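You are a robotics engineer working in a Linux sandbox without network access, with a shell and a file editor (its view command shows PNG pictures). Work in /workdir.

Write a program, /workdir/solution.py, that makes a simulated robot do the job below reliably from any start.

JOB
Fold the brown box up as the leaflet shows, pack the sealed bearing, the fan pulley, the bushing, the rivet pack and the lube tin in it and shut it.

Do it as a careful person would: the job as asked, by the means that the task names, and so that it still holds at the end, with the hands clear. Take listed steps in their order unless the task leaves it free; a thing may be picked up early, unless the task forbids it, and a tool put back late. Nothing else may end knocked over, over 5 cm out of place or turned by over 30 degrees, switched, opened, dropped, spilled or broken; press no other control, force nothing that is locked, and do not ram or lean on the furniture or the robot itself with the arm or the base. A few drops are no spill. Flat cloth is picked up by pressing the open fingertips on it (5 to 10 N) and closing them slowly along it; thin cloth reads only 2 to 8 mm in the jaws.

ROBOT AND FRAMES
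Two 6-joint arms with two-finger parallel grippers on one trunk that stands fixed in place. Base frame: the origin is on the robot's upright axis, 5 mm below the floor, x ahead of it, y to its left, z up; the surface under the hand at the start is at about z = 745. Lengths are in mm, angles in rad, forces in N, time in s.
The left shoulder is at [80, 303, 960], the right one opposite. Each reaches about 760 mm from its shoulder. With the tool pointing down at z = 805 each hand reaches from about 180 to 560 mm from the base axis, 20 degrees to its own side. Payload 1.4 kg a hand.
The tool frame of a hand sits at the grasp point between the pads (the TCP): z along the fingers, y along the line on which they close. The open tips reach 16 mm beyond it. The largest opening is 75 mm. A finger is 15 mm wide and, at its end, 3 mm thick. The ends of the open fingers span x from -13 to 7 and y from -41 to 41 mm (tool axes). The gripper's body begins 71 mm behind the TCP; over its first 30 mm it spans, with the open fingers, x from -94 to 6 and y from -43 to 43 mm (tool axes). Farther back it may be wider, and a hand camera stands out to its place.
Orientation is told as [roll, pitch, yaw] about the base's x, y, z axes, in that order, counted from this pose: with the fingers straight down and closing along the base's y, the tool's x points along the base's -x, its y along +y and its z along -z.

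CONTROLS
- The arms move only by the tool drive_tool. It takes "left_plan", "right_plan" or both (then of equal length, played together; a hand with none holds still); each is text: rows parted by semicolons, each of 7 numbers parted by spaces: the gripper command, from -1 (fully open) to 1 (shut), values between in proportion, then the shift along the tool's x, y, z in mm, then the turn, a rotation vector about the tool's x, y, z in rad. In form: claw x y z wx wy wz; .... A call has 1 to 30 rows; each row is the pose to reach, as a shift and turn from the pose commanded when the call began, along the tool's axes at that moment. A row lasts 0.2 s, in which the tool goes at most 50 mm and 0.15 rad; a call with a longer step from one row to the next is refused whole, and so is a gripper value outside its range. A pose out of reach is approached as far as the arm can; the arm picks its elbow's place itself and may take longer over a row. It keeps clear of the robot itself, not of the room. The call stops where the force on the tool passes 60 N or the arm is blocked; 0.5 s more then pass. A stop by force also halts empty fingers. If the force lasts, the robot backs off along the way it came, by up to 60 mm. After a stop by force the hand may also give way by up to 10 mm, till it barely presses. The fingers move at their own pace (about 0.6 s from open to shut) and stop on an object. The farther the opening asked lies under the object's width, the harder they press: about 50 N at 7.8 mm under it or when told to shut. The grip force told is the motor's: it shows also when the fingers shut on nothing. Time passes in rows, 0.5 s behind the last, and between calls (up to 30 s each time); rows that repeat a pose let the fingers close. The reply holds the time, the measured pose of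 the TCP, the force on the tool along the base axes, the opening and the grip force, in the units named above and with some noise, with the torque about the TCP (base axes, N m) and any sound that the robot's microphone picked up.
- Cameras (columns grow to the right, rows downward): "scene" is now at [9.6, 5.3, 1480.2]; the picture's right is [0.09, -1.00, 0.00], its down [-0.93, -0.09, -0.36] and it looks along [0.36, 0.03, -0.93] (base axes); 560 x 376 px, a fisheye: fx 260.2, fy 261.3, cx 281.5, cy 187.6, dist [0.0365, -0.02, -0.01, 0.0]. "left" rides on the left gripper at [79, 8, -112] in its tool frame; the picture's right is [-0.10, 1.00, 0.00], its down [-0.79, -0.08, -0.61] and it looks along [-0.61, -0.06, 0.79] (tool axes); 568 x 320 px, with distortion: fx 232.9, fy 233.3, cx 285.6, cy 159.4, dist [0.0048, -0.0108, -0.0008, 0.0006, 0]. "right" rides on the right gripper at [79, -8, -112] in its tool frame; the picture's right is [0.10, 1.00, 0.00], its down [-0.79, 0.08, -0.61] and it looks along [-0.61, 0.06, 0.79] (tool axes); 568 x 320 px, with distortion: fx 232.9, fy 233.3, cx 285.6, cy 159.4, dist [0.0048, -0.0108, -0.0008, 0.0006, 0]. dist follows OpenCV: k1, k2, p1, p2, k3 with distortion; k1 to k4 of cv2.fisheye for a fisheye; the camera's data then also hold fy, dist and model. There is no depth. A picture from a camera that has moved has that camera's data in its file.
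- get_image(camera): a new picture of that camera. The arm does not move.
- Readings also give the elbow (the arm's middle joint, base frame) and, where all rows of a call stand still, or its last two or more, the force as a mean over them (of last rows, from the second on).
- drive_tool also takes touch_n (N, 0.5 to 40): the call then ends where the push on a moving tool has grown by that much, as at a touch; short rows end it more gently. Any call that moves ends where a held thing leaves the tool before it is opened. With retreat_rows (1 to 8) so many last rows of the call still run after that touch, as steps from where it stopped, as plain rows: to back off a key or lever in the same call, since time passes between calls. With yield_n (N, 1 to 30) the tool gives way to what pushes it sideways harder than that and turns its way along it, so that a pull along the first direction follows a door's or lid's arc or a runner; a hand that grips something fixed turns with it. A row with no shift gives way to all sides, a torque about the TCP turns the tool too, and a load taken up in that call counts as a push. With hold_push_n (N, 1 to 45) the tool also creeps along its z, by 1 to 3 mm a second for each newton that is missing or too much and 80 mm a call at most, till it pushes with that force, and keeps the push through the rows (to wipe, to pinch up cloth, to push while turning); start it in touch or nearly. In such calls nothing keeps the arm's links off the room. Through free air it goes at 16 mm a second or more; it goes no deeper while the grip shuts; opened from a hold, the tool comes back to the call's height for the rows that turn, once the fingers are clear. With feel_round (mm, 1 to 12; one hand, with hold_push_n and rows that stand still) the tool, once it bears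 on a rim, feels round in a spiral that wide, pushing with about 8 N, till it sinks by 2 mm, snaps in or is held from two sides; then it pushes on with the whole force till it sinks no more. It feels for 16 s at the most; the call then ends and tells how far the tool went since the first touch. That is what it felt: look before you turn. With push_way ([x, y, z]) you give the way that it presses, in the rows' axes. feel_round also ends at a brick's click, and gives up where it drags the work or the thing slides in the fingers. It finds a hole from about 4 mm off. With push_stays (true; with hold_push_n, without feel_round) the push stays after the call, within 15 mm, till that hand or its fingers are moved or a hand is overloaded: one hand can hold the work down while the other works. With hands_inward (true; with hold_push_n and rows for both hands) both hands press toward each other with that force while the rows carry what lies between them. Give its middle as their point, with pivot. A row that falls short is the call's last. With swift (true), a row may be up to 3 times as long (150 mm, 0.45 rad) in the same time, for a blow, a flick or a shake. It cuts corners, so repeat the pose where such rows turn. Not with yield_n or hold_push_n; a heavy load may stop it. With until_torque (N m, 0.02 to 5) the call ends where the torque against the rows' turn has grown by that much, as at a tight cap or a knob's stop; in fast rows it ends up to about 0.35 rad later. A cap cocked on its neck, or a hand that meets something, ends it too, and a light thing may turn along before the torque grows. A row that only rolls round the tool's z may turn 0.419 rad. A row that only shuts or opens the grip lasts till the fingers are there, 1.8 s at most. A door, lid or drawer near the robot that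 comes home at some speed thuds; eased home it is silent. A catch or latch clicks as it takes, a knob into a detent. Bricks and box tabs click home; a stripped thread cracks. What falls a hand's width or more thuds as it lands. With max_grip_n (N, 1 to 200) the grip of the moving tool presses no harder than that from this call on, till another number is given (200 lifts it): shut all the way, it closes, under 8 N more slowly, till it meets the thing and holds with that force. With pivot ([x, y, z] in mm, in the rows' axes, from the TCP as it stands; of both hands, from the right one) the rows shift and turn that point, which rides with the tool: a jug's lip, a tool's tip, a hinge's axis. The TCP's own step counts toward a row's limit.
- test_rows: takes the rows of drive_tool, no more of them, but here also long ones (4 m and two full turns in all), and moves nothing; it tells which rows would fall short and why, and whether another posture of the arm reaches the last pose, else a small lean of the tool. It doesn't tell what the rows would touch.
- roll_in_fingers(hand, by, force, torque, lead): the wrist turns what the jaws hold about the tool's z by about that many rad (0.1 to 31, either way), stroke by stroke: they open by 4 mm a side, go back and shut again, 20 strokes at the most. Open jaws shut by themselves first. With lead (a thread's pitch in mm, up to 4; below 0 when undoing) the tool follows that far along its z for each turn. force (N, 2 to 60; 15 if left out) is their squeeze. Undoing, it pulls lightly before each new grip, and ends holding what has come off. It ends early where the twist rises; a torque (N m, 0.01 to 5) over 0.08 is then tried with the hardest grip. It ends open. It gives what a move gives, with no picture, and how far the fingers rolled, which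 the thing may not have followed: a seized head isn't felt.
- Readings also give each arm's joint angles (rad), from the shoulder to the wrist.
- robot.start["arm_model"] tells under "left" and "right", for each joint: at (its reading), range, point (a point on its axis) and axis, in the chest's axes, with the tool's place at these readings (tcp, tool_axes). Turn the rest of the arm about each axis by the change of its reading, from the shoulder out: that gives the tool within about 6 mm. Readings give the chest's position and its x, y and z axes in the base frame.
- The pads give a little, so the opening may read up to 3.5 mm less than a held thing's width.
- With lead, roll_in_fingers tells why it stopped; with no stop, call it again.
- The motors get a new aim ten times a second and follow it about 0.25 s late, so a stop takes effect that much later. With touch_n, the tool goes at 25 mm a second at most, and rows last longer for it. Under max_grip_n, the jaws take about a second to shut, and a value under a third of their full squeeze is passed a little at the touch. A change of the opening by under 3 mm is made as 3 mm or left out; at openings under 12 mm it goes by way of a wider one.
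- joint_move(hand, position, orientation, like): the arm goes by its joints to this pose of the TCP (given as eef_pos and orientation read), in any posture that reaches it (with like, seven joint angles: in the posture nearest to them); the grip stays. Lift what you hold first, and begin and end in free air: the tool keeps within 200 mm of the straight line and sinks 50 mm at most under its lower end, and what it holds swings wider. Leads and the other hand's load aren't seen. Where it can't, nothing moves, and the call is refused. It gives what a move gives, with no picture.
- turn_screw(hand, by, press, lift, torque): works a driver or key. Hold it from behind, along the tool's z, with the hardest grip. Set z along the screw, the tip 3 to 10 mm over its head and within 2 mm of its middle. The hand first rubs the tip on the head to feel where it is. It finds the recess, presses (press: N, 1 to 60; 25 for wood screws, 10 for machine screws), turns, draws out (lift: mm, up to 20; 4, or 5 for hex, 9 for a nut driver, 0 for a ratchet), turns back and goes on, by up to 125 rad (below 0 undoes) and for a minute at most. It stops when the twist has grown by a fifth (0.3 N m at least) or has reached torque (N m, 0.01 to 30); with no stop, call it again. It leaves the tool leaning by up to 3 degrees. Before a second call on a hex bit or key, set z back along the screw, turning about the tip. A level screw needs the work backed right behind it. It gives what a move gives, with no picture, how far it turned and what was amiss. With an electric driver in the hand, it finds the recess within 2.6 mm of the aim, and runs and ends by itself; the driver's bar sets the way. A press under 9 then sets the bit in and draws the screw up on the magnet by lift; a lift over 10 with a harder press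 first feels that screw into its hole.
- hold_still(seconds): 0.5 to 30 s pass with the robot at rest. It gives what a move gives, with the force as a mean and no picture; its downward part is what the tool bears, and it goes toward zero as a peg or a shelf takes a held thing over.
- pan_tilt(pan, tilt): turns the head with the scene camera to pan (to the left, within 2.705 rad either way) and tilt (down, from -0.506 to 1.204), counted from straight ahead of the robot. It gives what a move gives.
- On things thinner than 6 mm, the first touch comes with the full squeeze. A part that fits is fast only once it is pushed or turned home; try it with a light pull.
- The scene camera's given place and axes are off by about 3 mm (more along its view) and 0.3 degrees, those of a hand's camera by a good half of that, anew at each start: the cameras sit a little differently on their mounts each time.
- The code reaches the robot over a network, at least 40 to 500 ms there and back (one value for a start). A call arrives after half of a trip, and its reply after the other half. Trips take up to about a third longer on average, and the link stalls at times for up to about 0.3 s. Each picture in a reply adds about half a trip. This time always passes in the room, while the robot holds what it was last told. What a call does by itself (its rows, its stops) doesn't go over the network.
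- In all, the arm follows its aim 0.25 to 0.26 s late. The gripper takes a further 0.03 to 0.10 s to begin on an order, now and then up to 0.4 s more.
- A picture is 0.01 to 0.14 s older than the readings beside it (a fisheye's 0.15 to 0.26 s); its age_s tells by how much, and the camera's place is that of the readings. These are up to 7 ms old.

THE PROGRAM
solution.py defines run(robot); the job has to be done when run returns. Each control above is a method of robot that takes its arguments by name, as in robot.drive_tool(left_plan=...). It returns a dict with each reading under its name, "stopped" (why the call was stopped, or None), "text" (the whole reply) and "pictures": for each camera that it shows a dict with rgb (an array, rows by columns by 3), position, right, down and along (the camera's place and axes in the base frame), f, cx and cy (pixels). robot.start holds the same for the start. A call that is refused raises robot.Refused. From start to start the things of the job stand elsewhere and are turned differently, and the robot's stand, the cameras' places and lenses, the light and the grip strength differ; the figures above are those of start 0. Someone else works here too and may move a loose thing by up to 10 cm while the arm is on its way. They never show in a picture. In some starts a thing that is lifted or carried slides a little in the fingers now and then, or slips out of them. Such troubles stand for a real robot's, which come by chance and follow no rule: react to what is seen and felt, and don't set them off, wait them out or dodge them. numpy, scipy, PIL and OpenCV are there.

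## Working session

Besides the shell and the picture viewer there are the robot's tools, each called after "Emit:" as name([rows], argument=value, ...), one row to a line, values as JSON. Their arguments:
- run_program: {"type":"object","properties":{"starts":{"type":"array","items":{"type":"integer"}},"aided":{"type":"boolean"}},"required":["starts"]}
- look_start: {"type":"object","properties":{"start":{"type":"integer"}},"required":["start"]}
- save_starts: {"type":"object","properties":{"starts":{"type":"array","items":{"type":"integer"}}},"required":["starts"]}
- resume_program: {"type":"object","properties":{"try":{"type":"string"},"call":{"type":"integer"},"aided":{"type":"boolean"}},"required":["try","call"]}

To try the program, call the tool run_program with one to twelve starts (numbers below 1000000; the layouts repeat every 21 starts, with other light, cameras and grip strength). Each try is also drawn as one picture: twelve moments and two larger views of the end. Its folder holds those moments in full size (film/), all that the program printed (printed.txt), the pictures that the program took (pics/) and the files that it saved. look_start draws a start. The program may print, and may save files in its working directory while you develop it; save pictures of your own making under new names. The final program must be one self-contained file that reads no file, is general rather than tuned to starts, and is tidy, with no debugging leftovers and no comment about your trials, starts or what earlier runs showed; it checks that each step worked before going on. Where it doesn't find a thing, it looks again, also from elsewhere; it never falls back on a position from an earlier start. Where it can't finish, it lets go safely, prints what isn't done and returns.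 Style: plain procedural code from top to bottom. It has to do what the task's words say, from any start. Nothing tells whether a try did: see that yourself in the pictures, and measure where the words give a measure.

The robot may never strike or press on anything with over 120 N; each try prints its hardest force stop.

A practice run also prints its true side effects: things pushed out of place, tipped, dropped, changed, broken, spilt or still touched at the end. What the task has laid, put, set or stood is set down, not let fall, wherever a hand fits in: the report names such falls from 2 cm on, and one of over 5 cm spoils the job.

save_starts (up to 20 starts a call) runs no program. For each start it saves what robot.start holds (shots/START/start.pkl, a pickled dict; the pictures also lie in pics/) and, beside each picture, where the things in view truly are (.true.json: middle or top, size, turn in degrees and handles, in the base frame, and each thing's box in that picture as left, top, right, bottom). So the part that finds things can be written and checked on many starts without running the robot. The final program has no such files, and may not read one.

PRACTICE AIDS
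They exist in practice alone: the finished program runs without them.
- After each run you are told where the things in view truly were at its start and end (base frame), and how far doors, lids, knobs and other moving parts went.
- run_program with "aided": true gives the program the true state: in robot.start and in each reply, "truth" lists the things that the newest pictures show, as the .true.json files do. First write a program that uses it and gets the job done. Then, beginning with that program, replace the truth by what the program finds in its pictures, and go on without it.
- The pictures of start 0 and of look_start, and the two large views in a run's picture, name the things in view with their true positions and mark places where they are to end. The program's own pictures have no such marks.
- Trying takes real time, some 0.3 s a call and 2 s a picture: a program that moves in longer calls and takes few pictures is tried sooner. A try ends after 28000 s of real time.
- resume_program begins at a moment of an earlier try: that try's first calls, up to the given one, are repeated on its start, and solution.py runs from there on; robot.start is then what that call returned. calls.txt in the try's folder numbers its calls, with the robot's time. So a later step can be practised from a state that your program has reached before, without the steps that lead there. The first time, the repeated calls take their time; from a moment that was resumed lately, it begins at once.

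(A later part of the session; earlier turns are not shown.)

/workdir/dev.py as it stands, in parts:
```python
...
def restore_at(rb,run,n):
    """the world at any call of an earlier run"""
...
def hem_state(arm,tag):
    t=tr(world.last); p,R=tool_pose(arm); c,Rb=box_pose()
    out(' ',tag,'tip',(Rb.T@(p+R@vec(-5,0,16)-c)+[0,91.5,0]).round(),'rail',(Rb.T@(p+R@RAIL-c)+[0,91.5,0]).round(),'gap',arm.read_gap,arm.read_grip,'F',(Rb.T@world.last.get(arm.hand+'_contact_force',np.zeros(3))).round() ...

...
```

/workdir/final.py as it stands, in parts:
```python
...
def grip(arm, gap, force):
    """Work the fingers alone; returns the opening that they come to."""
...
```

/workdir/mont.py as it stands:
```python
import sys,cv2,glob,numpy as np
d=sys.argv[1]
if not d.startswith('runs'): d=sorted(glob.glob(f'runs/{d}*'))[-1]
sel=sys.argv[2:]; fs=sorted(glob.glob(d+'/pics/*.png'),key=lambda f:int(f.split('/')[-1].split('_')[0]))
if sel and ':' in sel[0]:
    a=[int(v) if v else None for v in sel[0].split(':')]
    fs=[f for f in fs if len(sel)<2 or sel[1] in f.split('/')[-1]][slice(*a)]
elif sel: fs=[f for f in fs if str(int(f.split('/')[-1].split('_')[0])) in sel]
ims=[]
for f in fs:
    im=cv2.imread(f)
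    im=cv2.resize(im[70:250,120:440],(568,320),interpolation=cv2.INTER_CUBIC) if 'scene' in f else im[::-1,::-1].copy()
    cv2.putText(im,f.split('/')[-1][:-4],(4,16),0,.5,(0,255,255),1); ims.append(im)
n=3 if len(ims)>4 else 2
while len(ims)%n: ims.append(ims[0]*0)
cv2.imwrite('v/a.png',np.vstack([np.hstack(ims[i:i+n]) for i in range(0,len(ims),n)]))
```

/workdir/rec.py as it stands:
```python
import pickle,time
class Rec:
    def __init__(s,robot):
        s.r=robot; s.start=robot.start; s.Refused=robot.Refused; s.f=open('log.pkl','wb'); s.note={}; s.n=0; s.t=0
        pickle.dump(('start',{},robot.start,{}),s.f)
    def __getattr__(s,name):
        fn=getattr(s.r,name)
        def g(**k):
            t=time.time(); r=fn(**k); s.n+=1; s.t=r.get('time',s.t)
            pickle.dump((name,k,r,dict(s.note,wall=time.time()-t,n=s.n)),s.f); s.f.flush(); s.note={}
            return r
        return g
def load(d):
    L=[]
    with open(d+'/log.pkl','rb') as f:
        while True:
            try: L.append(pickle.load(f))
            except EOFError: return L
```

```bash
cd /workdir && for r in 089_start57 089_start58 089_start62 069_start44 069_start46; do echo $r; sed -n "/^## .* lock the inner/,/^## .* fold the left wing/p" runs/$r/log.txt | grep -v "^slide\|^choose" | sed 's/rail \[[^]]*\]//; s/(4[^)]*)//' | cut -c1-130; done; python - <<'E'
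import rec
L=rec.load('runs/089_start61')
for name,k,r,note in L[1:]:
    if 424<=note['n']<=440:
        print(note['n'],name,{a:(b if 'plan' not in a else (len(b.split(';')),b.split(';')[-1][:40])) for a,b in k.items()},r.get('right_finger_gap'),r.get('right_grip_force'),r.get('right_contact_force'))
E
```

```text
089_start57
## 453 lock the inner wall t958
plan roll the inner wall over r [55.0,-1.0,0.0] [0.0,115.0,1.0,0.3] 0.67
L458 0.92 F44 I14(21)
 down tip [-46. 14. 41.]  gap 35.6 3.2 F [-0. -1. 19.] [90.8,10.2,94.2,79.9] 
 down tip [-46. 13. 38.]  gap 35.6 4.4 F [-0. -1. 19.] [90.7,12.6,101.3,81.3] 
 down tip [-46. 11. 34.]  gap 35.8 5.6 F [-0. 1. 23.] [90.7,16.9,106.6,82.6] 
 squeeze tip [-47. 5. 21.]  gap 8.0 51.2 F [0. 1. 13.] [90.6,56.8,122.5,87.6] 
 tight tip [-48. 3. 20.]  gap 8.2 51.1 F [-8. -4. 9.] [90.5,60.1,119.3,88.0] 
 press 14 tip [-47. 2. 21.]  gap 8.8 5.6 F [-2. -1. 16.] [90.5,60.6,118.8,88.0] 
 press 26 tip [-49. 2. 20.]  gap 9.0 6.8 F [-2. 1. 26.] [90.3,67.4,112.5,88.2] 
HEARD heard: click,click
 press 36 tip [-51. 3. 16.]  gap 9.6 5.5 F [-4. -1. 36.] [90.3,80.3,100.2,88.8] 
L478 0.94 Ls88 Rs89 Lfe90 Rfe90 F86(90) T82 I98
## 478 fold the left wing t1022
089_start58
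## 553 lock the inner wall t1040
L563 0.94 Ls76 @463,-77,-13
plan roll the inner wall over r [40.0,-1.0,0.0] [-30.0,70.0,0.5,0.6] 0.08
L568 0.90 I22
 down tip [-32. 17. 38.]  gap 35.1 3.2 F [-1. 1. 15.] [90.7,10.7,97.1,80.4] 
 down tip [-32. 15. 34.]  gap 35.1 4.0 F [0. 2. 16.] [90.6,12.5,104.2,81.7] 
 down tip [-32. 15. 34.]  gap 35.1 4.0 F [0. 2. 16.] [90.6,12.5,104.2,81.7] 
 squeeze tip [-33. 6. 26.]  gap 8.1 49.0 F [-0. 1. 12.] [90.6,55.3,123.2,87.5] 
 tight tip [-33. 5. 21.]  gap 8.1 59.4 F [-7. -2. 7.] [90.5,59.8,119.7,88.0] 
 press 14 tip [-33. 6. 21.]  gap 9.0 7.1 F [0. 1. 14.] [90.5,60.4,119.0,88.0] 
 press 26 tip [-32. 5. 19.]  gap 9.0 7.8 F [6. 1. 26.] [90.2,67.6,112.3,88.2] 
HEARD heard: click,click
 press 36 tip [-34. 6. 15.]  gap 9.3 7.0 F [2. 0. 32.] [90.1,80.2,100.2,88.8] 
L587 0.93 Ls89 Rs89 Lfe90 Rfe90 F89 T87(79) I98
## 587 fold the left wing t1124
089_start62
## 439 lock the inner wall t877
plan roll the inner wall over r [55.0,-1.0,0.0] [-30.0,70.0,0.5,0.6] 0.57
L444 0.87 I27(21)
 down tip [-50. 16. 44.]  gap 36.1 5.1 F [-2. 0. 18.] [91.0,10.3,85.9,79.3] 
 down tip [-50. 15. 40.]  gap 35.9 4.3 F [-2. 5. 14.] [90.7,10.3,94.9,80.6] 
 down tip [-50. 12. 32.]  gap 36.3 5.9 F [-1. 3. 19.] [90.6,15.5,108.6,82.6] 
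 squeeze tip [-49. 4. 22.]  gap 8.4 37.9 F [-4. -3. 13.] [90.5,61.1,118.4,88.0] 
 tight tip [-43. 3. 19.]  gap 8.4 52.5 F [-0. -1. 11.] [90.4,61.0,118.5,88.0] 
 press 14 tip [-43. 3. 19.]  gap 9.0 6.1 F [-1. -0. 14.] [90.5,61.0,118.5,88.0] 
 press 26 tip [-45. 3. 18.]  gap 9.2 6.4 F [2. 1. 25.] [90.3,63.9,115.8,88.1] 
HEARD heard: click,click
 press 36 tip [-46. 1. 13.]  gap 9.5 4.9 F [5. 1. 33.] [89.6,81.8,98.6,88.8] 
L464 0.94 Ls89 Rs90 Lfe90 Rfe90 F90 T82 I98
## 464 fold the left wing t939
069_start44
## 443 lock the inner wall t1092
plan roll the inner wall over r [40.0,-1.0,0.0] [0.0,115.0,1.6,0.3] 0.7
L448 0.80
 down tip [-35. 15. 47.]  gap 35.9 7.1 F [-1. -1. 19.] [94.0,56.7,16.4,79.0] 
 down tip [-35. 16. 46.]  gap 36.0 7.1 F [-1. -2. 24.] [93.9,58.0,17.6,79.7] 
 down tip [-34. 16. 45.]  gap 36.1 8.8 F [-1. -2. 27.] [93.6,59.1,19.6,80.7] 
 squeeze tip [-33. 8. 49.]  gap 0.0 43.8 F [-1. -2. 28.] [94.3,72.2,5.2,81.2] 
L463 0.88 Ls78(81) F48(54) T-2 I71(8)
## 463 lock the inner wall t1148
plan roll the inner wall over r [40.0,-1.0,0.0] [0.0,115.0,1.6,0.3] 0.7
L468 0.83 err2,1,1,0
 down tip [-34. 13. 39.]  gap 36.0 4.6 F [-0. 0. 16.] [91.0,72.6,21.6,87.2] 
 down tip [-33. 4. 15.]  gap 32.5 2.7 F [0. 4. 7.] [88.5,97.7,53.7,90.0] 
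 down tip [-33. 4. 15.]  gap 32.5 2.7 F [0. 4. 7.] [88.5,97.7,53.7,90.0] 
 squeeze tip [-32. 7. 13.]  gap 19.9 49.8 F [-3. -3. 7.] [88.8,92.7,68.1,89.9] 
 tight tip [-35. 5. 17.]  gap 17.6 54.2 F [-7. -2. 8.] [88.7,88.8,73.8,89.1] 
 press 14 tip [-36. 5. 17.]  gap 18.4 7.0 F [2. 0. 13.] [88.6,88.1,74.7,89.1] 
 press 26 tip [-37. 5. 17.]  gap 18.4 7.5 F [2. -0. 26.] [88.6,88.4,74.3,89.1] 
 press 36 tip [-39. 4. 14.]  gap 18.6 7.3 F [2. 1. 32.] [88.6,88.8,73.7,89.1] 
 press 45 tip [-39. 4. 14.]  gap 18.8 8.0 F [2. 1. 41.] [88.7,89.3,73.0,89.1] 
 press 54 tip [-40. 5. 13.]  gap 18.9 6.6 F [-0. -1. 48.] [88.7,89.9,72.1,89.1] 
 press 54 tip [-40. 5. 13.]  gap 19.1 7.9 F [5. 1. 44.] [88.7,90.3,71.4,89.2] 
 tight tip [-35. 6. 17.]  gap 17.6 53.7 F [-0. -1. 4.] [88.7,88.0,74.8,89.0] 
 press 14 tip [-36. 4. 17.]  gap 18.4 8.6 F [-1. -0. 14.] [88.6,87.5,75.6,89.0] 
 press 26 tip [-35. 5. 17.]  gap 18.4 8.4 F [-2. -0. 27.] [88.6,87.7,75.3,89.0] 
 press 36 tip [-39. 4. 14.]  gap 18.4 8.3 F [1. -0. 34.] [88.6,88.1,74.8,89.0] 
 press 45 tip [-39. 4. 14.]  gap 18.8 7.1 F [1. 1. 41.] [88.6,88.7,73.9,89.1] 
 press 54 tip [-40. 4. 13.]  gap 18.8 7.8 F [1. 1. 49.] [88.7,89.5,72.7,89.1] 
 press 54 tip [-40. 5. 13.]  gap 19.1 6.5 F [3. 1. 43.] [88.7,90.1,71.8,89.2] 
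 tight tip [-35. 5. 17.]  gap 17.6 52.6 F [-2. -1. 3.] [88.9,87.3,75.6,89.0] 
 press 14 tip [-36. 4. 17.]  gap 18.4 7.2 F [-0. -0. 14.] [88.6,87.1,76.2,89.0] 
 press 26 tip [-36. 5. 17.]  gap 18.4 7.6 F [1. 0. 25.] [88.6,87.3,75.9,89.0] 
 press 36 tip [-39. 4. 14.]  gap 18.4 8.1 F [3. 1. 32.] [88.6,87.7,75.4,89.0] 
 press 45 tip [-39. 4. 13.]  gap 18.8 6.5 F [2. 0. 40.] [88.6,88.4,74.4,89.0] 
 press 54 tip [-39. 4. 13.]  gap 18.9 7.8 F [1. 1. 48.] [88.6,89.2,73.2,89.1] 
 press 54 tip [-39. 5. 13.]  gap 19.1 8.3 F [5. 3. 44.] [88.7,89.8,72.3,89.1] 
L503 0.89 F52(55) T30(54) I74 err6,-1,1,0
## 503 lock the inner wall t1276
plan roll the inner wall over r [40.0,-1.0,0.0] [0.0,115.0,1.6,0.3] 0.7
 down tip [-35. 11. 37.]  gap 36.4 2.6 F [-1. -1. 15.] [89.4,58.3,44.5,90.6] 
 down tip [-36. 13. 38.]  gap 34.6 5.4 F [-0. -2. 22.] [89.6,58.4,44.4,90.7] 
 down tip [-36. 13. 38.]  gap 34.8 5.6 F [-2. -1. 26.] [89.8,58.5,44.4,90.8] 
 squeeze tip [-34. 6. 50.]  gap 0.0 43.7 F [-2. -2. 28.] [90.9,72.8,23.7,87.3] 
L522 0.88 T26(54)
## 522 lock the inner wall t1330
plan roll the inner wall over r [40.0,-1.0,0.0] [0.0,115.0,1.6,0.3] 0.7
 down tip [-36. 15. 37.]  gap 35.7 10.0 F [-0. -1. 14.] [91.4,57.1,44.4,90.1] 
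 down tip [-36. 15. 37.]  gap 35.5 9.1 F [-5. 2. 20.] [91.2,57.0,45.3,90.4] 
 down tip [-36. 15. 37.]  gap 35.5 8.5 F [-4. 0. 24.] [90.9,57.0,46.1,90.6] 
 squeeze tip [-34. 5. 50.]  gap 0.0 39.7 F [-1. -2. 27.] [89.7,71.2,32.8,89.4] 
L541 0.88 T29(54)
## 541 lock the inner wall t1385
plan roll the inner wall over r [40.0,-1.0,0.0] [0.0,115.0,1.6,0.3] 0.7
 down tip [-35. 14. 37.]  gap 35.2 8.2 F [-1. -1. 14.] [90.5,57.8,44.7,90.6] 
 down tip [-35. 15. 37.]  gap 35.2 7.4 F [1. -0. 22.] [90.2,57.8,45.2,90.7] 
 down tip [-36. 15. 37.]  gap 35.2 7.7 F [-1. 1. 24.] [90.0,57.8,45.6,90.8] 
 squeeze tip [-33. 6. 49.]  gap 0.0 43.1 F [-2. -1. 27.] [91.0,73.3,22.4,87.5] 
## 560 lock the inner wall t1439
plan roll the inner wall over r [40.0,-1.0,0.0] [0.0,115.0,1.6,0.3] 0.7
 down tip [-33. 14. 39.]  gap 36.1 8.1 F [-1. -0. 14.] [86.8,54.8,47.6,86.9] 
 down tip [-34. 14. 36.]  gap 35.5 4.0 F [-1. -0. 18.] [87.0,57.6,51.6,85.1] 
 down tip [-33. 13. 35.]  gap 35.7 6.0 F [-0. 1. 22.] [86.9,58.1,51.6,85.1] 
 squeeze tip [-33. 13. 44.]  gap 21.8 45.8 F [-4. -4. 24.] [91.0,20.1,95.7,84.1] 
L579 0.89 T29 I74(58)
## 579 lock the inner wall t1494
plan roll the inner wall over r [40.0,-1.0,0.0] [0.0,115.0,1.6,0.3] 0.7
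 down tip [-35. 14. 37.]  gap 36.1 12.2 F [-2. 0. 16.] [91.2,40.9,63.5,89.0] 
 down tip [-35. 14. 37.]  gap 35.9 10.4 F [-0. 2. 18.] [90.7,40.9,64.7,89.3] 
 down tip [-35. 14. 36.]  gap 35.4 8.7 F [-2. 2. 23.] [90.2,41.0,66.5,89.8] 
 squeeze tip [-35. 10. 44.]  gap 20.8 47.7 F [-4. -6. 25.] [90.9,-2.6,116.1,85.0] 
CUT stopped in row 2 (right hand): the held thing left the tool; the commanded pose is now the measured one
 tight tip [-48. 5. 52.]  gap 0.0 44.0 F [4. 0. 17.] [81.0,36.5,76.2,83.8] 
 press 14 tip [-49. 5. 51.]  gap 0.0 43.9 F [6. 1. 22.] [81.0,39.9,76.2,84.8] 
CUT stopped in row 4 (right hand): the force on the tool passed its limit at 74 N (the readings are from after the stop); the comm
TROUBLE a move was cut short: stopped in row 4 (right hand): the force on the tool passed its limit at 74 N (the readings are from
L607 0.91 Rs78 Rbe90 T26 I70(67) Lw-3(0) Rw7 @411,-125,-1
## 607 lock the inner wall t1569
plan roll the inner wall over r [40.0,-1.0,0.0] [0.0,115.0,1.0,0.3] 0.7
L612 0.91 @406,-126,-1
 down tip [-35. 16. 37.]  gap 35.9 10.5 F [-3. 2. 14.] [91.2,26.3,78.0,85.6] 
CUT stopped in row 5 (right hand): the held thing left the tool; the commanded pose is now the measured one
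 down tip [-34. 14. 35.]  gap 34.2 1.4 F [-0. -0. 2.] [88.4,31.8,84.1,84.7] 
 down tip [-34. 14. 35.]  gap 34.2 1.4 F [-0. -0. 2.] [88.4,31.8,84.1,84.7] 
 squeeze tip [-35. 10. 45.]  gap 17.1 57.2 F [-2. -5. 26.] [90.9,1.3,116.6,84.2] 
CUT stopped in row 5 (right hand): the held thing left the tool; the commanded pose is now the measured one
 tight tip [-44. 6. 51.]  gap 0.0 43.7 F [8. 1. 20.] [74.4,35.1,74.5,83.4] 
 press 14 tip [-45. 5. 50.]  gap 0.0 43.5 F [8. 1. 26.] [74.4,37.5,74.5,84.5] 
 press 26 tip [-55. 15. 44.]  gap 0.0 43.7 F [7. 3. 31.] [77.6,41.6,84.7,89.7] 
 press 36 tip [-57. 16. 42.]  gap 0.0 43.8 F [10. 4. 39.] [77.7,44.6,81.8,89.7] 
 press 45 tip [-57. 16. 42.]  gap 0.0 43.2 F [8. 4. 45.] [77.9,47.4,79.0,89.7] 
 press 54 tip [-58. 17. 41.]  gap 0.0 43.6 F [13. 5. 57.] [78.1,51.0,75.2,89.8] 
CUT stopped in row 3 (right hand): the force on the tool passed its limit at 65 N (the readings are from after the stop); the comm
TROUBLE a move was cut short: stopped in row 3 (right hand): the force on the tool passed its limit at 65 N (the readings are from
CUT row 3 (row 3: joint 4 at its end (1 is at the shoulder); short by 5.0 mm and 0.0 rad)
L639 0.90 Lfe84 Rfe89(83) Lw-7(0) @408,-131,-1
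## 639 lock the inner wall t1660
plan roll the inner wall over r [40.0,-1.0,0.0] [0.0,115.0,1.0,0.3] 0.7
 down tip [-33. 13. 39.]  gap 36.1 8.4 F [-1. 0. 15.] [86.3,26.1,78.3,83.9] 
CUT stopped in row 4 (right hand): the held thing left the tool; the commanded pose is now the measured one
 down tip [-33. 12. 33.]  gap 35.4 4.0 F [-2. 2. 14.] [85.8,33.2,86.8,84.2] 
 down tip [-33. 12. 33.]  gap 35.4 4.0 F [-2. 2. 14.] [85.8,33.2,86.8,84.2] 
 squeeze tip [-32. 9. 44.]  gap 16.3 56.8 F [-2. -3. 25.] [90.8,2.8,119.8,84.3] 
 tight tip [-33. 7. 45.]  gap 11.2 50.4 F [9. -1. 17.] [90.7,15.0,118.2,None] 
 press 14 tip [-42. 10. 37.]  gap 19.6 8.3 F [4. 2. 16.] [90.7,30.5,107.7,85.0] (399.0,-130.0,748.0,-1.0,0)
 press 26 tip [-48. 11. 30.]  gap 23.6 6.4 F [1. 2. 26.] [90.6,40.0,101.7,85.5] (399.0,-130.0,748.0,-1.0,0)
 press 36 tip [-49. 10. 27.]  gap 23.6 7.0 F [-0. 1. 33.] [90.6,48.3,95.1,86.0] (399.0,-130.0,748.0,-1.0,0)
 press 45 tip [-49. 9. 22.]  gap 22.8 2.0 F [-2. 1. 41.] [88.4,89.8,66.5,89.1] (399.0,-130.0,748.0,-1.0,0)
CUT stopped in row 3 (right hand): the held thing left the tool; the commanded pose is now the measured one
 press 54 tip [-49. 7. 20.]  gap 19.1 2.7 F [-1. 4. 49.] [88.7,91.4,68.6,89.3] (399.0,-130.0,748.0,-1.0,0)
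 press 54 tip [-49. 6. 19.]  gap 19.1 3.3 F [-3. 5. 48.] [88.7,91.5,69.3,89.3] 
 tight tip [-43. 2. 23.]  gap 8.4 57.2 F [-2. 1. 2.] [90.0,69.9,110.2,88.3] 
 press 14 tip [-43. 3. 23.]  gap 9.2 6.8 F [-2. 0. 10.] [89.9,71.7,108.4,88.4] 
HEARD heard: click,click
 press 26 tip [-43. 3. 22.]  gap 9.4 7.5 F [-3. 1. 25.] [89.9,80.0,100.4,88.8] 
L674 0.88 Ls89 Rs89 Lfe90 Rfe90 F88 T82 I98
## 674 fold the left wing t1761
069_start46
## 514 lock the inner wall t1196
plan roll the inner wall over l [-40.0,1.0,0.0] [0.0,70.0,2.6,0.6] 0.53
 down tip [33. 11. 44.]  gap 34.7 3.2 F [2. -2. 19.] [93.1,59.5,20.2,None] 
 down tip [34. 11. 43.]  gap 34.7 3.5 F [-0. -4. 24.] [92.7,62.4,20.2,None] 
 down tip [34. 11. 43.]  gap 35.1 5.5 F [1. -2. 26.] [92.3,64.8,20.2,None] 
 squeeze tip [31. 9. 50.]  gap 0.0 44.7 F [3. -3. 26.] [91.5,73.7,7.1,None] 
L534 0.91 F57(52) T-12 I66(8)
## 534 lock the inner wall t1249
plan roll the inner wall over l [-40.0,1.0,0.0] [0.0,70.0,2.6,0.6] 0.54
 down tip [31. 12. 36.]  gap 35.5 8.0 F [1. 2. 16.] [78.1,87.3,23.3,None] 
 down tip [31. 13. 34.]  gap 35.1 5.6 F [-0. 0. 16.] [79.0,81.4,34.0,None] 
 down tip [31. 13. 34.]  gap 35.1 5.6 F [-0. 0. 16.] [79.0,81.4,34.0,None] 
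 squeeze tip [33. 7. 18.]  gap 8.6 30.4 F [2. 0. 11.] [89.9,70.9,109.2,None] 
 tight tip [33. 4. 16.]  gap 8.6 30.7 F [6. -3. 7.] [90.3,72.4,107.8,None] 
 press 14 tip [33. 4. 16.]  gap 8.6 30.5 F [2. -1. 15.] [90.3,72.5,107.7,None] 
 press 26 tip [33. 4. 15.]  gap 9.0 30.8 F [-0. -1. 25.] [90.2,74.7,105.6,None] 
HEARD heard: click,click
 press 36 tip [34. 4. 12.]  gap 9.0 31.1 F [1. -1. 34.] [90.1,79.9,100.6,None] 
L557 0.93 Ls88 Rs89 Lfe90 Rfe90 F90 T82 I98
## 557 fold the left wing t1314
424 drive_tool {'right_plan': (30, '0.06667 -1.05321 28.37406 83.79451 0.192'), 'left_plan': (30, '-0.60000 -5.64078 8.01916 -3.12757 -0.02')} 35.2 2.9 [0.0, -1.5, 4.2]
425 hold_still {'seconds': 1} 35.2 2.5 [-0.5, -0.1, 0.5]
426 drive_tool {'right_plan': (4, '0.06667 6.71575 -48.15603 13.42033 0.190'), 'left_plan': (4, '-0.60000 61.13817 15.41419 40.93033 -0.0')} 35.4 4.1 [-0.4, 2.9, 12.8]
427 drive_tool {'right_plan': (5, '0.06667 16.80596 -16.27012 1.48474 0.081'), 'left_plan': (5, '-0.60000 12.51981 0.93218 3.13344 -0.005')} 35.9 5.3 [2.2, 6.7, 11.8]
428 drive_tool {'right_plan': (28, '1.00000 -17.21317 36.22238 -7.71575 0.30'), 'left_plan': (28, '-0.60000 0.00000 0.00000 0.00000 0.00000')} 8.3 35.1 [-0.5, 1.5, 12.8]
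429 drive_tool {'right_plan': (12, '1.00000 -2.44112 7.87173 -14.89845 -0.09'), 'left_plan': (12, '-0.60000 0.00000 0.00000 0.00000 0.00000'), 'max_grip_n': 4} 8.3 34.6 [-1.7, 1.9, 9.3]
430 drive_tool {'right_plan': (10, '1.00000 1.41549 0.59959 -4.03404 -0.0020'), 'left_plan': (10, '-0.60000 0.00000 0.00000 0.00000 0.00000'), 'max_grip_n': 200} 8.3 35.2 [-1.3, -0.3, 7.7]
431 drive_tool {'right_plan': (11, '1.00000 -13.02789 -0.99041 19.77771 0.02'), 'left_plan': (11, '-0.60000 0.00000 0.00000 0.00000 0.00000'), 'max_grip_n': 4} 8.3 35.2 [3.4, -0.6, 15.1]
432 drive_tool {'right_plan': (11, '1.00000 -4.34093 -5.18349 27.90160 0.018'), 'left_plan': (11, '-0.60000 0.00000 0.00000 0.00000 0.00000'), 'max_grip_n': 4} 8.5 35.5 [8.0, -0.7, 28.2]
433 drive_tool {'right_plan': (11, '1.00000 -2.90942 -4.44466 23.68592 0.015'), 'left_plan': (11, '-0.60000 0.00000 0.00000 0.00000 0.00000'), 'max_grip_n': 4} 8.5 35.5 [8.4, -0.4, 38.1]
434 drive_tool {'right_plan': (11, '1.00000 -1.87809 -3.97619 20.82337 0.012'), 'left_plan': (11, '-0.60000 0.00000 0.00000 0.00000 0.00000'), 'max_grip_n': 4} 8.5 35.6 [3.0, -0.1, 47.5]
435 drive_tool {'right_plan': (11, '1.00000 -1.07683 -4.10555 20.86753 0.012'), 'left_plan': (11, '-0.60000 0.00000 0.00000 0.00000 0.00000'), 'max_grip_n': 4} 8.5 35.5 [2.5, 0.1, 56.2]
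436 drive_tool {'right_plan': (10, '1.00000 -11.85174 1.97572 7.77815 0.0183'), 'left_plan': (10, '-0.60000 0.00000 0.00000 0.00000 0.00000'), 'max_grip_n': 4} 8.5 35.0 [2.9, 1.9, 5.4]
437 hold_still {'seconds': 1} 8.5 35.9 [1.0, 0.5, 5.5]
438 drive_tool {'left_plan': (5, '-1.00000 0.00000 0.00000 0.00000 0.00000'), 'max_grip_n': 20} 8.5 35.4 [1.2, 0.6, 5.9]
439 drive_tool {'left_plan': (6, '-1.00000 -30.03487 15.91218 -101.05309 -')} 8.5 36.1 [1.4, -0.3, 5.8]
440 drive_tool {'right_plan': (5, '0.34667 0.00000 0.00000 0.00000 0.00000 '), 'max_grip_n': 20} 24.4 0.1 [1.5, 1.5, 5.0]
```

```bash
cd /workdir && python - <<'E'
import rec
for run,ns in (('089_start61',(423,428,431)),('089_start62',(452,))):
  L=rec.load('runs/'+run)
  print(max(r.get('right_grip_force',0) for _,_,r,_ in L),max(r.get('left_grip_force',0) for _,_,r,_ in L))
  for name,k,r,note in L[1:]:
    if note['n'] in ns:
        print(note['n'],name,{a:(b if 'plan' not in a else [x.split()[0][:5] for x in b.split(';')]) for a,b in k.items()})
        print([l for l in r['text'].split('\n') if not any(w in l for w in('elbow','joint','chest','orient','torque','truth','head'))])
E
```

```text
55.2 37.4
423 drive_tool {'right_plan': ['-0.12', '-0.12', '-0.12', '-0.12', '-0.12'], 'max_grip_n': 200}
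['time: 993.0', 'left_eef_pos: [426.9, -19.7, 766.0]', 'left_contact_force: [1.7, -1.0, 18.7]', 'left_finger_gap: 61.0', 'left_grip_force: 0.1', 'right_eef_pos: [307.0, -290.1, 830.9]', 'right_contact_force: [0.4, -0.3, 2.1]', 'right_finger_gap: 43.2', 'right_grip_force: 0.0', 'stops so far: 1, the hardest at 60 N']
428 drive_tool {'right_plan': ['0.106', '0.146', '0.191', '0.236', '0.281', '0.326', '0.371', '0.416', '0.461', '0.506', '0.551', '0.596', '1.000', '1.000', '1.000', '1.000', '1.000', '1.000', '1.000', '1.000', '1.000', '1.000', '1.000', '1.000', '1.000', '1.000', '1.000', '1.000'], 'left_plan': ['-0.60', '-0.60', '-0.60', '-0.60', '-0.60', '-0.60', '-0.60', '-0.60', '-0.60', '-0.60', '-0.60', '-0.60', '-0.60', '-0.60', '-0.60', '-0.60', '-0.60', '-0.60', '-0.60', '-0.60', '-0.60', '-0.60', '-0.60', '-0.60', '-0.60', '-0.60', '-0.60', '-0.60']}
['time: 1012.7', 'left_eef_pos: [426.3, -17.4, 765.6]', 'left_contact_force: [-2.5, -0.9, 16.5]', 'left_mean force: [-2.33, -0.94, 16.57]', 'left_finger_gap: 61.0', 'left_grip_force: 0.2', 'right_eef_pos: [329.5, -203.4, 787.4]', 'right_contact_force: [-0.5, 1.5, 12.8]', 'right_mean force: [-0.82, 0.69, 13.55]', 'right_finger_gap: 8.3', 'right_grip_force: 35.1', 'stops so far: 1, the hardest at 60 N']
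431 drive_tool {'right_plan': ['1.000', '1.000', '1.000', '1.000', '1.000', '1.000', '1.000', '1.000', '1.000', '1.000', '1.000'], 'left_plan': ['-0.60', '-0.60', '-0.60', '-0.60', '-0.60', '-0.60', '-0.60', '-0.60', '-0.60', '-0.60', '-0.60'], 'max_grip_n': 4}
['time: 1022.1', 'left_eef_pos: [426.3, -17.3, 765.6]', 'left_contact_force: [-2.1, -0.3, 16.5]', 'left_mean force: [-2.27, -0.78, 17.07]', 'left_finger_gap: 61.0', 'left_grip_force: 0.0', 'right_eef_pos: [336.4, -201.9, 798.2]', 'right_contact_force: [3.4, -0.6, 15.1]', 'right_mean force: [3.53, -0.16, 16.02]', 'right_finger_gap: 8.3', 'right_grip_force: 35.2', 'stops so far: 1, the hardest at 60 N']
52.9 53.1
452 drive_tool {'right_plan': ['1.000', '1.000', '1.000', '1.000', '1.000', '1.000', '1.000', '1.000', '1.000', '1.000'], 'left_plan': ['-0.60', '-0.60', '-0.60', '-0.60', '-0.60', '-0.60', '-0.60', '-0.60', '-0.60', '-0.60'], 'max_grip_n': 200}
['time: 917.2', 'left_eef_pos: [446.1, -10.9, 739.4]', 'left_contact_force: [0.7, 0.1, 23.0]', 'left_mean force: [0.29, 0.09, 23.11]', 'left_finger_gap: 59.8', 'left_grip_force: 1.0', 'right_eef_pos: [398.4, -173.6, 767.1]', 'right_contact_force: [-0.5, -1.2, 10.6]', 'right_mean force: [1.63, -0.79, 11.17]', 'right_finger_gap: 8.4', 'right_grip_force: 52.5']
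```

```bash
cd /workdir && for f in runs/0[5-8]*/log.txt runs/0[5-8]*/printed.txt; do grep -a -H "plan roll\|^ *tight\|^ *press 14\|^ *squeeze" $f | head -4 | sed 's/tip.*gap//; s/F \[.*//; s/the inner wall over//; s/\[.*//' | awk -F: '{a=$1; b=b" |"$2} END{if(a)print a,b}'; done
```

```text
runs/055_start39/log.txt  |plan roll  r  |squeeze  8.4 50.2 
runs/056_start39/log.txt  |plan roll  r  |squeeze  8.4 43.0 
runs/057_start39/log.txt  |plan roll  r 
runs/058_start39/log.txt  |plan roll  r  |squeeze  8.4 50.5 
runs/059_start39/log.txt  |plan roll  r  |squeeze  35.1 45.6 
runs/060_start39/log.txt  |plan roll  r  | squeeze  18.4 36.6 
runs/061_start39/log.txt  |plan roll  r  | squeeze  8.4 43.8 
runs/062_start39/log.txt  |plan roll  r  | squeeze  35.9 46.6 
runs/064_start39/log.txt  |plan roll  r  | squeeze  13.0 34.5 
runs/065_start39/log.txt  |plan roll  r  | squeeze  8.1 49.0  | tight  8.4 51.5  | press 14  8.9 6.4 
runs/066_start32/log.txt  |plan roll  r  | squeeze  8.4 37.0  | tight  8.4 36.6  | press 14  8.4 35.7 
runs/066_start39/log.txt  |plan roll  r  | squeeze  16.7 50.9  | tight  16.7 51.0  | press 14  18.1 6.6 
runs/066_start43/log.txt  |plan roll  l  | squeeze  23.3 58.4  |plan roll  l  | squeeze  8.2 51.2 
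runs/066_start49/log.txt  |plan roll  r  | squeeze  0.0 41.1  |plan roll  r  | squeeze  8.4 52.9 
runs/067_start33/log.txt  |plan roll  r  | squeeze  8.1 47.7  | tight  8.1 52.7  | press 14  9.2 6.3 
runs/067_start35/log.txt  |plan roll  r  | squeeze  8.4 38.9  | tight  8.4 50.0  | press 14  8.8 7.7 
runs/067_start36/log.txt  |plan roll  r  | squeeze  8.6 51.0  | tight  7.2 51.3  | press 14  8.5 6.6 
runs/067_start37/log.txt  |plan roll  r  | squeeze  8.4 40.4  | tight  8.4 58.7  | press 14  9.1 7.1 
runs/067_start38/log.txt  |plan roll  r  | squeeze  8.4 47.1  | tight  8.4 56.7  | press 14  9.1 8.0 
runs/067_start41/log.txt  |plan roll  r  | squeeze  8.1 49.6  | tight  8.4 52.7  | press 14  9.0 5.9 
runs/067_start43/log.txt  |plan roll  l  | squeeze  8.2 48.9  | tight  8.2 59.2  | press 14  8.8 7.6 
runs/069_start44/log.txt  |plan roll  r  | squeeze  0.0 43.8  |plan roll  r  | squeeze  19.9 49.8 
runs/069_start46/log.txt  |plan roll  l  | squeeze  0.0 44.7  |plan roll  l  | squeeze  8.6 30.4 
runs/069_start47/log.txt  |plan roll  r  | squeeze  0.0 41.2  |plan roll  r  | squeeze  17.3 51.2 
runs/069_start48/log.txt  |plan roll  r  | squeeze  8.5 44.3  | tight  8.5 53.9  | press 14  9.2 6.2 
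runs/069_start51/log.txt  |plan roll  r  | squeeze  8.3 53.1  | tight  8.3 56.8  | press 14  9.0 6.5 
runs/069_start52/log.txt  |plan roll  r  | squeeze  8.4 41.9  | tight  8.1 39.8  | press 14  8.1 39.7 
runs/069_start55/log.txt  |plan roll  r  | squeeze  9.0 35.4  | tight  8.6 52.5  | press 14  9.3 6.1 
runs/089_start57/log.txt  |plan roll  r  | squeeze  8.0 51.2  | tight  8.2 51.1  | press 14  8.8 5.6 
runs/089_start58/log.txt  |plan roll  r  | squeeze  8.1 49.0  | tight  8.1 59.4  | press 14  9.0 7.1 
runs/089_start61/log.txt  |plan roll  r  | squeeze  8.3 35.1  | tight  8.3 35.2  | press 14  8.3 35.2 
runs/089_start62/log.txt  |plan roll  r  | squeeze  8.4 37.9  | tight  8.4 52.5  | press 14  9.0 6.1 
```

```bash
cd /workdir && python - <<'E'
import rec
for run in ('066_start32','069_start46','069_start52','089_start62','067_start35'):
  L=rec.load('runs/'+run)
  k0=[i for i,x in enumerate(L) if x[1].get('max_grip_n')==4][0]
  print(run)
  for name,k,r,note in L[k0-6:k0+3]:
    h='left' if run.endswith('46') else 'right'
    g=[round(37.5*(1-float(x.split()[0]))) for x in k.get(h+'_plan','1').split(';')]
    print(' ',note['n'],name,[a[0] for a in k if 'plan' in a],k.get('max_grip_n'),g if note['n']==L[k0-1][3]['n'] else '',r.get(h+'_finger_gap'),r.get(h+'_grip_force'),(r.get('stopped') or '')[:50])
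E
```

```text
066_start32
  352 drive_tool ['r', 'l'] None  35.5 6.9 
  353 drive_tool ['r', 'l'] None  35.3 5.3 
  354 drive_tool ['r', 'l'] None  34.6 1.6 stopped in row 2 (right hand): the held thing left
  355 hold_still [] None  34.6 1.4 
  356 drive_tool ['r', 'l'] None  34.8 4.2 
  357 drive_tool ['r', 'l'] None [33, 32, 30, 29, 27, 25, 24, 22, 20, 18, 17, 15, 8, 0, 0, 0, 0, 0, 0, 0, 0, 0, 0, 0, 0, 0, 0, 0] 8.4 37.0 
  358 drive_tool ['r', 'l'] 4  8.4 36.2 
  359 drive_tool ['r', 'l'] 200  8.4 36.6 
  360 drive_tool ['r', 'l'] 4  8.4 35.7 
069_start46
  538 get_image [] None  None None 
  539 get_image [] None  None None 
  540 drive_tool ['l'] 200  42.1 0.1 
  541 drive_tool ['l', 'r'] None  35.5 8.0 
  542 drive_tool ['l', 'r'] None  35.1 5.6 
  543 drive_tool ['l', 'r'] None [33, 32, 30, 29, 27, 25, 24, 22, 20, 18, 17, 15, 0, 0, 0, 0, 0, 0, 0, 0, 0, 0, 0, 0, 0, 0, 0, 0] 8.6 30.4 
  544 drive_tool ['l', 'r'] 4  8.6 30.6 
  545 drive_tool ['l', 'r'] 200  8.6 30.7 
  546 drive_tool ['l', 'r'] 4  8.6 30.5 
069_start52
  351 drive_tool ['r'] 200  42.1 0.0 
  352 drive_tool ['r', 'l'] None  35.4 5.1 
  353 drive_tool ['r', 'l'] None  35.1 2.4 stopped in row 3 (right hand): the held thing left
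  354 hold_still [] None  35.1 2.2 
  355 drive_tool ['r', 'l'] None  35.1 4.0 
  356 drive_tool ['r', 'l'] None [33, 32, 30, 29, 27, 25, 24, 22, 20, 18, 17, 15, 0, 0, 0, 0, 0, 0, 0, 0, 0, 0, 0, 0, 0, 0, 0, 0] 8.4 41.9 
  357 drive_tool ['r', 'l'] 4  8.1 40.6 
  358 drive_tool ['r', 'l'] 200  8.1 39.8 
  359 drive_tool ['r', 'l'] 4  8.1 39.7 
089_start62
  445 drive_tool ['r'] 200  42.0 0.0 
  446 drive_tool ['r', 'l'] None  36.3 6.8 
  447 drive_tool ['r', 'l'] None  36.1 5.1 
  448 drive_tool ['r', 'l'] None  35.9 4.3 
  449 drive_tool ['r', 'l'] None  36.3 5.9 
  450 drive_tool ['r', 'l'] None [34, 33, 33, 32, 30, 29, 27, 25, 24, 22, 20, 18, 17, 15, 0, 0, 0, 0, 0, 0, 0, 0, 0, 0, 0, 0, 0, 0, 0, 0] 8.4 37.9 
  451 drive_tool ['r', 'l'] 4  9.2 4.6 
  452 drive_tool ['r', 'l'] 200  8.4 52.5 
  453 drive_tool ['r', 'l'] 4  9.0 6.1 
067_start35
  409 get_image [] None  None None 
  410 drive_tool ['r'] 200  42.0 0.1 
  411 drive_tool ['r', 'l'] None  35.6 4.9 
  412 drive_tool ['r', 'l'] None  35.2 2.7 
  413 drive_tool ['r', 'l'] None  35.6 4.6 
  414 drive_tool ['r', 'l'] None [33, 32, 30, 29, 27, 25, 24, 22, 20, 18, 17, 15, 0, 0, 0, 0, 0, 0, 0, 0, 0, 0, 0, 0, 0, 0, 0, 0] 8.4 38.9 
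  415 drive_tool ['r', 'l'] 4  9.2 5.9 
  416 drive_tool ['r', 'l'] 200  8.4 50.0 
  417 drive_tool ['r', 'l'] 4  8.8 7.7 
```

```bash
cd /workdir && grep -a -h -A1 "HEARD" runs/06[6-9]*/log.txt runs/089*/log.txt | grep -a -o "press [0-9]*" | sort | uniq -c; ls runs/089_start61/film | tail -4; ls runs/089_start61/pics | tail -8; python - <<'E'
import rec
L=rec.load('runs/089_start61')
for name,k,r,note in L[1:]:
    if 437<=note['n']:
        print(note['n'],name,{a:(b if 'plan' not in a else (len(b.split(';')),b.split(';')[-1][:40])) for a,b in k.items()},r.get('right_finger_gap'),r.get('right_eef_pos'),r.get('right_contact_force'),r.get('left_eef_pos'),[(t['centre'],t['tilt']) for t in r.get('truth',[]) if t['name']=='brown box'])
E
python mont.py 089_start61 -3:
```

```text
      1 press 14
      3 press 26
     15 press 36
      2 press 45
08_845s.png
09_911s.png
10_975s.png
11_1057s.png
457_right.json
457_right.png
482_scene.json
482_scene.png
483_left.json
483_left.png
484_right.json
484_right.png
437 hold_still {'seconds': 1} 8.5 [335.8, -200.7, 798.8] [1.0, 0.5, 5.5] [428.5, -19.7, 769.3] [([402.0, -123.0, 748.0], 0)]
438 drive_tool {'left_plan': (5, '-1.00000 0.00000 0.00000 0.00000 0.00000'), 'max_grip_n': 20} 8.5 [335.8, -200.6, 798.9] [1.2, 0.6, 5.9] [428.5, -20.1, 769.9] [([403.0, -123.0, 748.0], 0)]
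439 drive_tool {'left_plan': (6, '-1.00000 -30.03487 15.91218 -101.05309 -')} 8.5 [335.8, -200.7, 798.9] [1.4, -0.3, 5.8] [432.4, -9.0, 848.6] [([403.0, -123.0, 748.0], 0)]
440 drive_tool {'right_plan': (5, '0.34667 0.00000 0.00000 0.00000 0.00000 '), 'max_grip_n': 20} 24.4 [335.3, -200.7, 799.9] [1.5, 1.5, 5.0] [431.0, -7.8, 848.7] [([400.0, -122.0, 748.0], 0)]
441 drive_tool {'right_plan': (5, '0.34667 25.75515 -5.25902 -84.68721 0.00')} 25.1 [352.9, -207.0, 864.2] [-0.4, 0.0, -1.6] [431.0, -7.8, 848.7] [([415.0, -137.0, 795.0], 9)]
442 drive_tool {'right_plan': (11, '0.34667 166.57168 -148.13097 8.65173 0.0')} 25.1 [183.2, -323.4, 951.5] [2.3, 1.3, 0.1] [431.0, -7.8, 848.7] [([267.0, -276.0, 889.0], 29)]
443 joint_move {'hand': 'right', 'position': [183.2, -323.4, 956.5], 'like': [-0.1632050943258733, -0.509759469298439, 0.0, 2.3030717991301044, 1.241891922924455, 1.5749434085023597, -0.05489540242166572], 'orientation': [-0.009999999999999988, -0.10599999999999987, -0.10799999999999998]} 25.1 [183.0, -323.1, 951.9] [-1.0, 0.3, -1.8] [431.0, -7.7, 848.7] [([267.0, -276.0, 889.0], 29)]
444 drive_tool {'left_plan': (13, '-1.00000 340.65472 138.92771 -208.97006 ')} 25.1 [183.0, -323.1, 951.9] [-0.7, -0.1, -1.8] [198.8, 325.0, 974.7] [([267.0, -276.0, 889.0], 29)]
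445 joint_move {'hand': 'left', 'position': [198.8, 325.0, 979.7], 'like': [-0.1515923669406052, -0.45635453757510613, 0.0, 2.1825221990903843, 1.292867737667748, 1.5734495369432513, -0.07602223788395206], 'orientation': [0.01199999999999999, -0.12200000000000011, 0.07500000000000001]} 25.1 [183.0, -323.1, 951.9] [-0.7, 0.5, -2.9] [199.0, 325.2, 974.8] [([267.0, -276.0, 889.0], 29)]
446 get_image {'camera': 'scene'} None None None None [([267.0, -276.0, 889.0], 29)]
447 get_image {'camera': 'left'} None None None None [([267.0, -276.0, 889.0], 29)]
448 get_image {'camera': 'right'} None None None None [([267.0, -276.0, 889.0], 29)]
```

View /workdir/v/a.png

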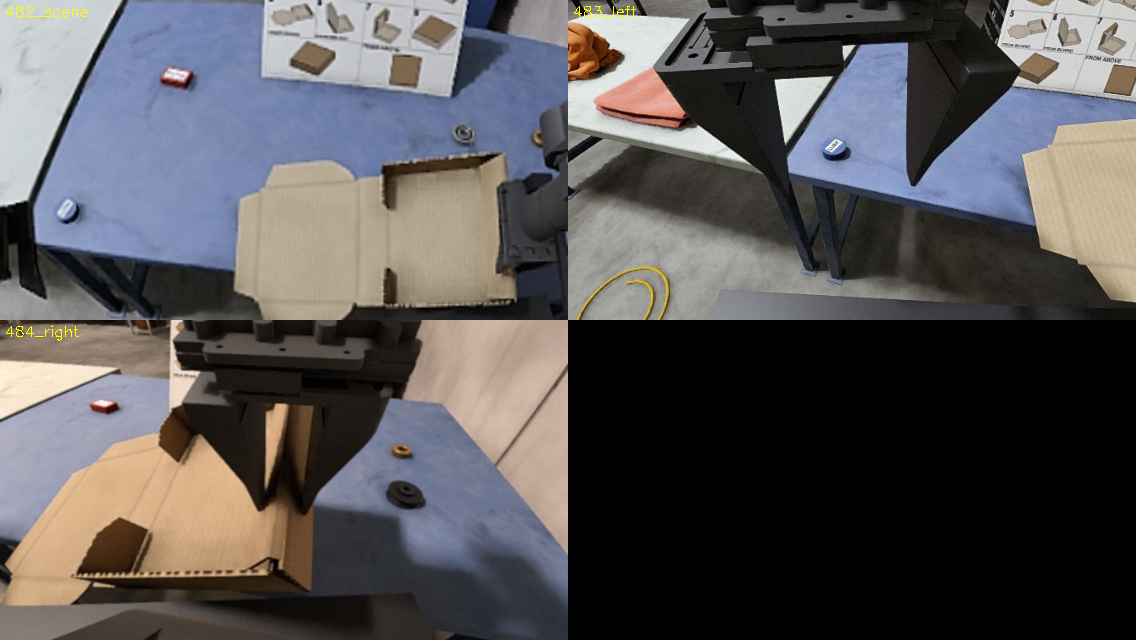

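```bash
cd /workdir && cat exp_shut.py | head -30; cat > exp.py <<'E'
import dev
from dev import *
def run(rb):
    dev.LOGF=None
    restore_at(rb,'089_start61',431)
    a=world.arms[1] if world.arms[1].hand=='right' else world.arms[0]
    for gap,force in ((0,4),(0,200),(0,4),(14,200),(0,200),(0,200),(0,4),(0,4)):
        grip(a,gap,force); hem_state(a,str((gap,force)))
E
```

```text
import dev,os
from dev import *
def resume(rb,what,run='069'):
    s=os.getcwd().split('start')[-1].split('_')[0]
    n=[int(l.split()[1]) for l in open(f'{D}/runs/{run}_start{s}/log.txt') if l.startswith('##') and what in l][0]
    restore(rb,f'{run}_start{s}',n); dev.LOGF=None
def run(rb):
    resume(rb,'shut the lid')
    shut_lid(); call('hold_still',seconds=20); look(); print(trs(world.last,True))
```

Emit:
resume_program(try="089_start61", call=431, aided=true)

```text
start 61: the program ran to its end; ended at 1038 s after 8 calls; force stops 1, the hardest at 60 N; side effects: spares box is still touched; spares box front is still touched; spares box inner is still touched; spares box lid is still touched; spares box roll is still touched; picture: runs/090_start61/film.png
truly, at the start (base frame, mm): brown box middle [439.0, -212.0, 748.0], turned -27.0 degrees; sealed bearing middle [542.0, -434.0, 754.0], turned -27.0 degrees; brown box inside top [440.0, -211.0, 750.0], turned -27.0 degrees; fan pulley middle [381.0, -564.0, 758.0], turned 79.0 degrees; bushing middle [521.0, -621.0, 755.0], turned -33.0 degrees; rivet pack middle [758.0, 159.0, 757.0], turned -114.0 degrees; lube tin middle [445.0, 171.0, 757.0], turned -123.0 degrees; brown box left back ear middle [380.0, -52.0, 748.0], turned to 0.0 degrees (shut 90.0, open 0.0); brown box left side middle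 [327.0, -155.0, 748.0], turned to 0.0 degrees (shut 90.0, open 0.0); brown box left lid wing middle [441.0, 45.0, 748.0], turned to 0.0 degrees (shut 90.0, open 0.0); brown box left front ear middle [274.0, -259.0, 748.0], turned to -0.0 degrees (shut 90.0, open 0.0); brown box back wall middle [492.0, -109.0, 748.0], turned to -0.0 degrees (shut 90.0, open 0.0); brown box lid middle [543.0, -11.0, 748.0], turned to 0.0 degrees (shut 90.0, open 0.0); brown box front wall middle [386.0, -315.0, 748.0], turned to -0.0 degrees (shut 90.0, open 0.0); brown box wall top middle [374.0, -339.0, 748.0], turned to -0.0 degrees (shut 90.0, open 0.0); brown box inner wall middle [361.0, -363.0, 748.0], turned to 0.0 degrees (shut 90.0, open 0.0)
truly, at the end (base frame, mm): brown box middle [402.0, -123.0, 748.0], turned -14.0 degrees; sealed bearing middle [542.0, -434.0, 754.0], turned -27.0 degrees; brown box inside top [403.0, -121.0, 750.0], turned -14.0 degrees; fan pulley middle [381.0, -564.0, 758.0], turned 79.0 degrees; bushing middle [521.0, -621.0, 755.0], turned -33.0 degrees; rivet pack middle [758.0, 159.0, 757.0], turned -114.0 degrees; lube tin middle [446.0, 372.0, 757.0], turned -32.0 degrees; brown box back wall middle [430.0, -10.0, 748.0], turned to -0.0 degrees (shut 90.0, open 0.0); brown box left front ear middle [311.0, -192.0, 773.0], turned to 89.7 degrees (shut 90.0, open 0.0); brown box inner wall middle [383.0, -206.0, 775.0], turned to 110.8 degrees (shut 90.0, open 0.0); brown box wall top middle [382.0, -209.0, 798.0], turned to 69.2 degrees (shut 90.0, open 0.0); brown box front wall middle [381.0, -212.0, 772.0], turned to 90.1 degrees (shut 90.0, open 0.0); brown box left back ear middle [350.0, -20.0, 773.0], turned to 90.6 degrees (shut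 90.0, open 0.0); brown box right back ear middle [496.0, -54.0, 773.0], turned to 88.8 degrees (shut 90.0, open 0.0); brown box left side middle [303.0, -99.0, 772.0], turned to 88.3 degrees (shut 90.0, open 0.0); brown box lid middle [455.0, 97.0, 748.0], turned to 0.0 degrees (shut 90.0, open 0.0)
truly, parts that move: brown box left back ear turns from 90 (shut) to 0 (open) degrees: 0 at the start, -11.6 to 155 on the way, 90.6 at the end; brown box left side turns from 90 (shut) to 0 (open) degrees: 0 at the start, 0 to 140.1 on the way, 88.3 at the end; brown box left lid wing turns from 90 (shut) to 0 (open) degrees: 0 at the start, 0 to 0.1 on the way, 0.1 at the end; brown box left front ear turns from 90 (shut) to 0 (open) degrees: -0 at the start, -11.6 to 139.4 on the way, 89.7 at the end; brown box back wall turns from 90 (shut) to 0 (open) degrees: -0 at the start, -0.3 to 3.1 on the way, -0 at the end; brown box lid turns from 90 (shut) to 0 (open) degrees: 0 at the start, 0 to 0.3 on the way, 0 at the end; brown box front wall turns from 90 (shut) to 0 (open) degrees: -0 at the start, -0.3 to 90.6 on the way, 90.1 at the end; brown box wall top turns from 90 (shut) to 0 (open) degrees: -0 at the start, -0.3 to 69.2 on the way, 69.2 at the end
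 (0,4) tip [-53. 12. 29.] rail [55. 9. 66.] gap 8.3 35.3 F [4. 1. 16.] [90.5,59.1,120.2,87.9] (403.0,-123.0,748.0,-13.0,0)
 (0,200) tip [-53. 12. 29.] rail [55. 9. 66.] gap 8.3 35.1 F [4. 1. 16.] [90.5,59.2,120.2,87.9] (403.0,-123.0,748.0,-13.0,0)
 (0,4) tip [-53. 12. 29.] rail [55. 9. 66.] gap 8.3 35.3 F [3. 1. 17.] [90.5,59.2,120.2,87.9] (403.0,-123.0,748.0,-13.0,0)
 (14,200) tip [-53. 12. 27.] rail [55. 10. 65.] gap 14.5 0.0 F [0. 1. 14.] [90.3,59.7,112.8,87.9] (403.0,-123.0,748.0,-13.0,0)
 (0,200) tip [-54. 11. 26.] rail [54. 10. 64.] gap 8.5 55.5 F [0. 1. 16.] [90.0,69.2,110.9,88.3] (403.0,-123.0,748.0,-14.0,0)
 (0,200) tip [-53. 11. 26.] rail [54. 9. 64.] gap 8.5 55.1 F [1. 1. 16.] [90.0,69.1,110.9,88.3] (402.0,-123.0,748.0,-14.0,0)
 (0,4) tip [-53. 12. 26.] rail [54. 9. 64.] gap 9.2 6.3 F [1. -1. 16.] [90.1,69.2,110.8,88.3] (402.0,-123.0,748.0,-14.0,0)
 (0,4) tip [-53. 12. 26.] rail [54. 9. 64.] gap 9.2 6.0 F [1. -0. 15.] [90.1,69.2,110.8,88.3] (402.0,-123.0,748.0,-14.0,0)
```

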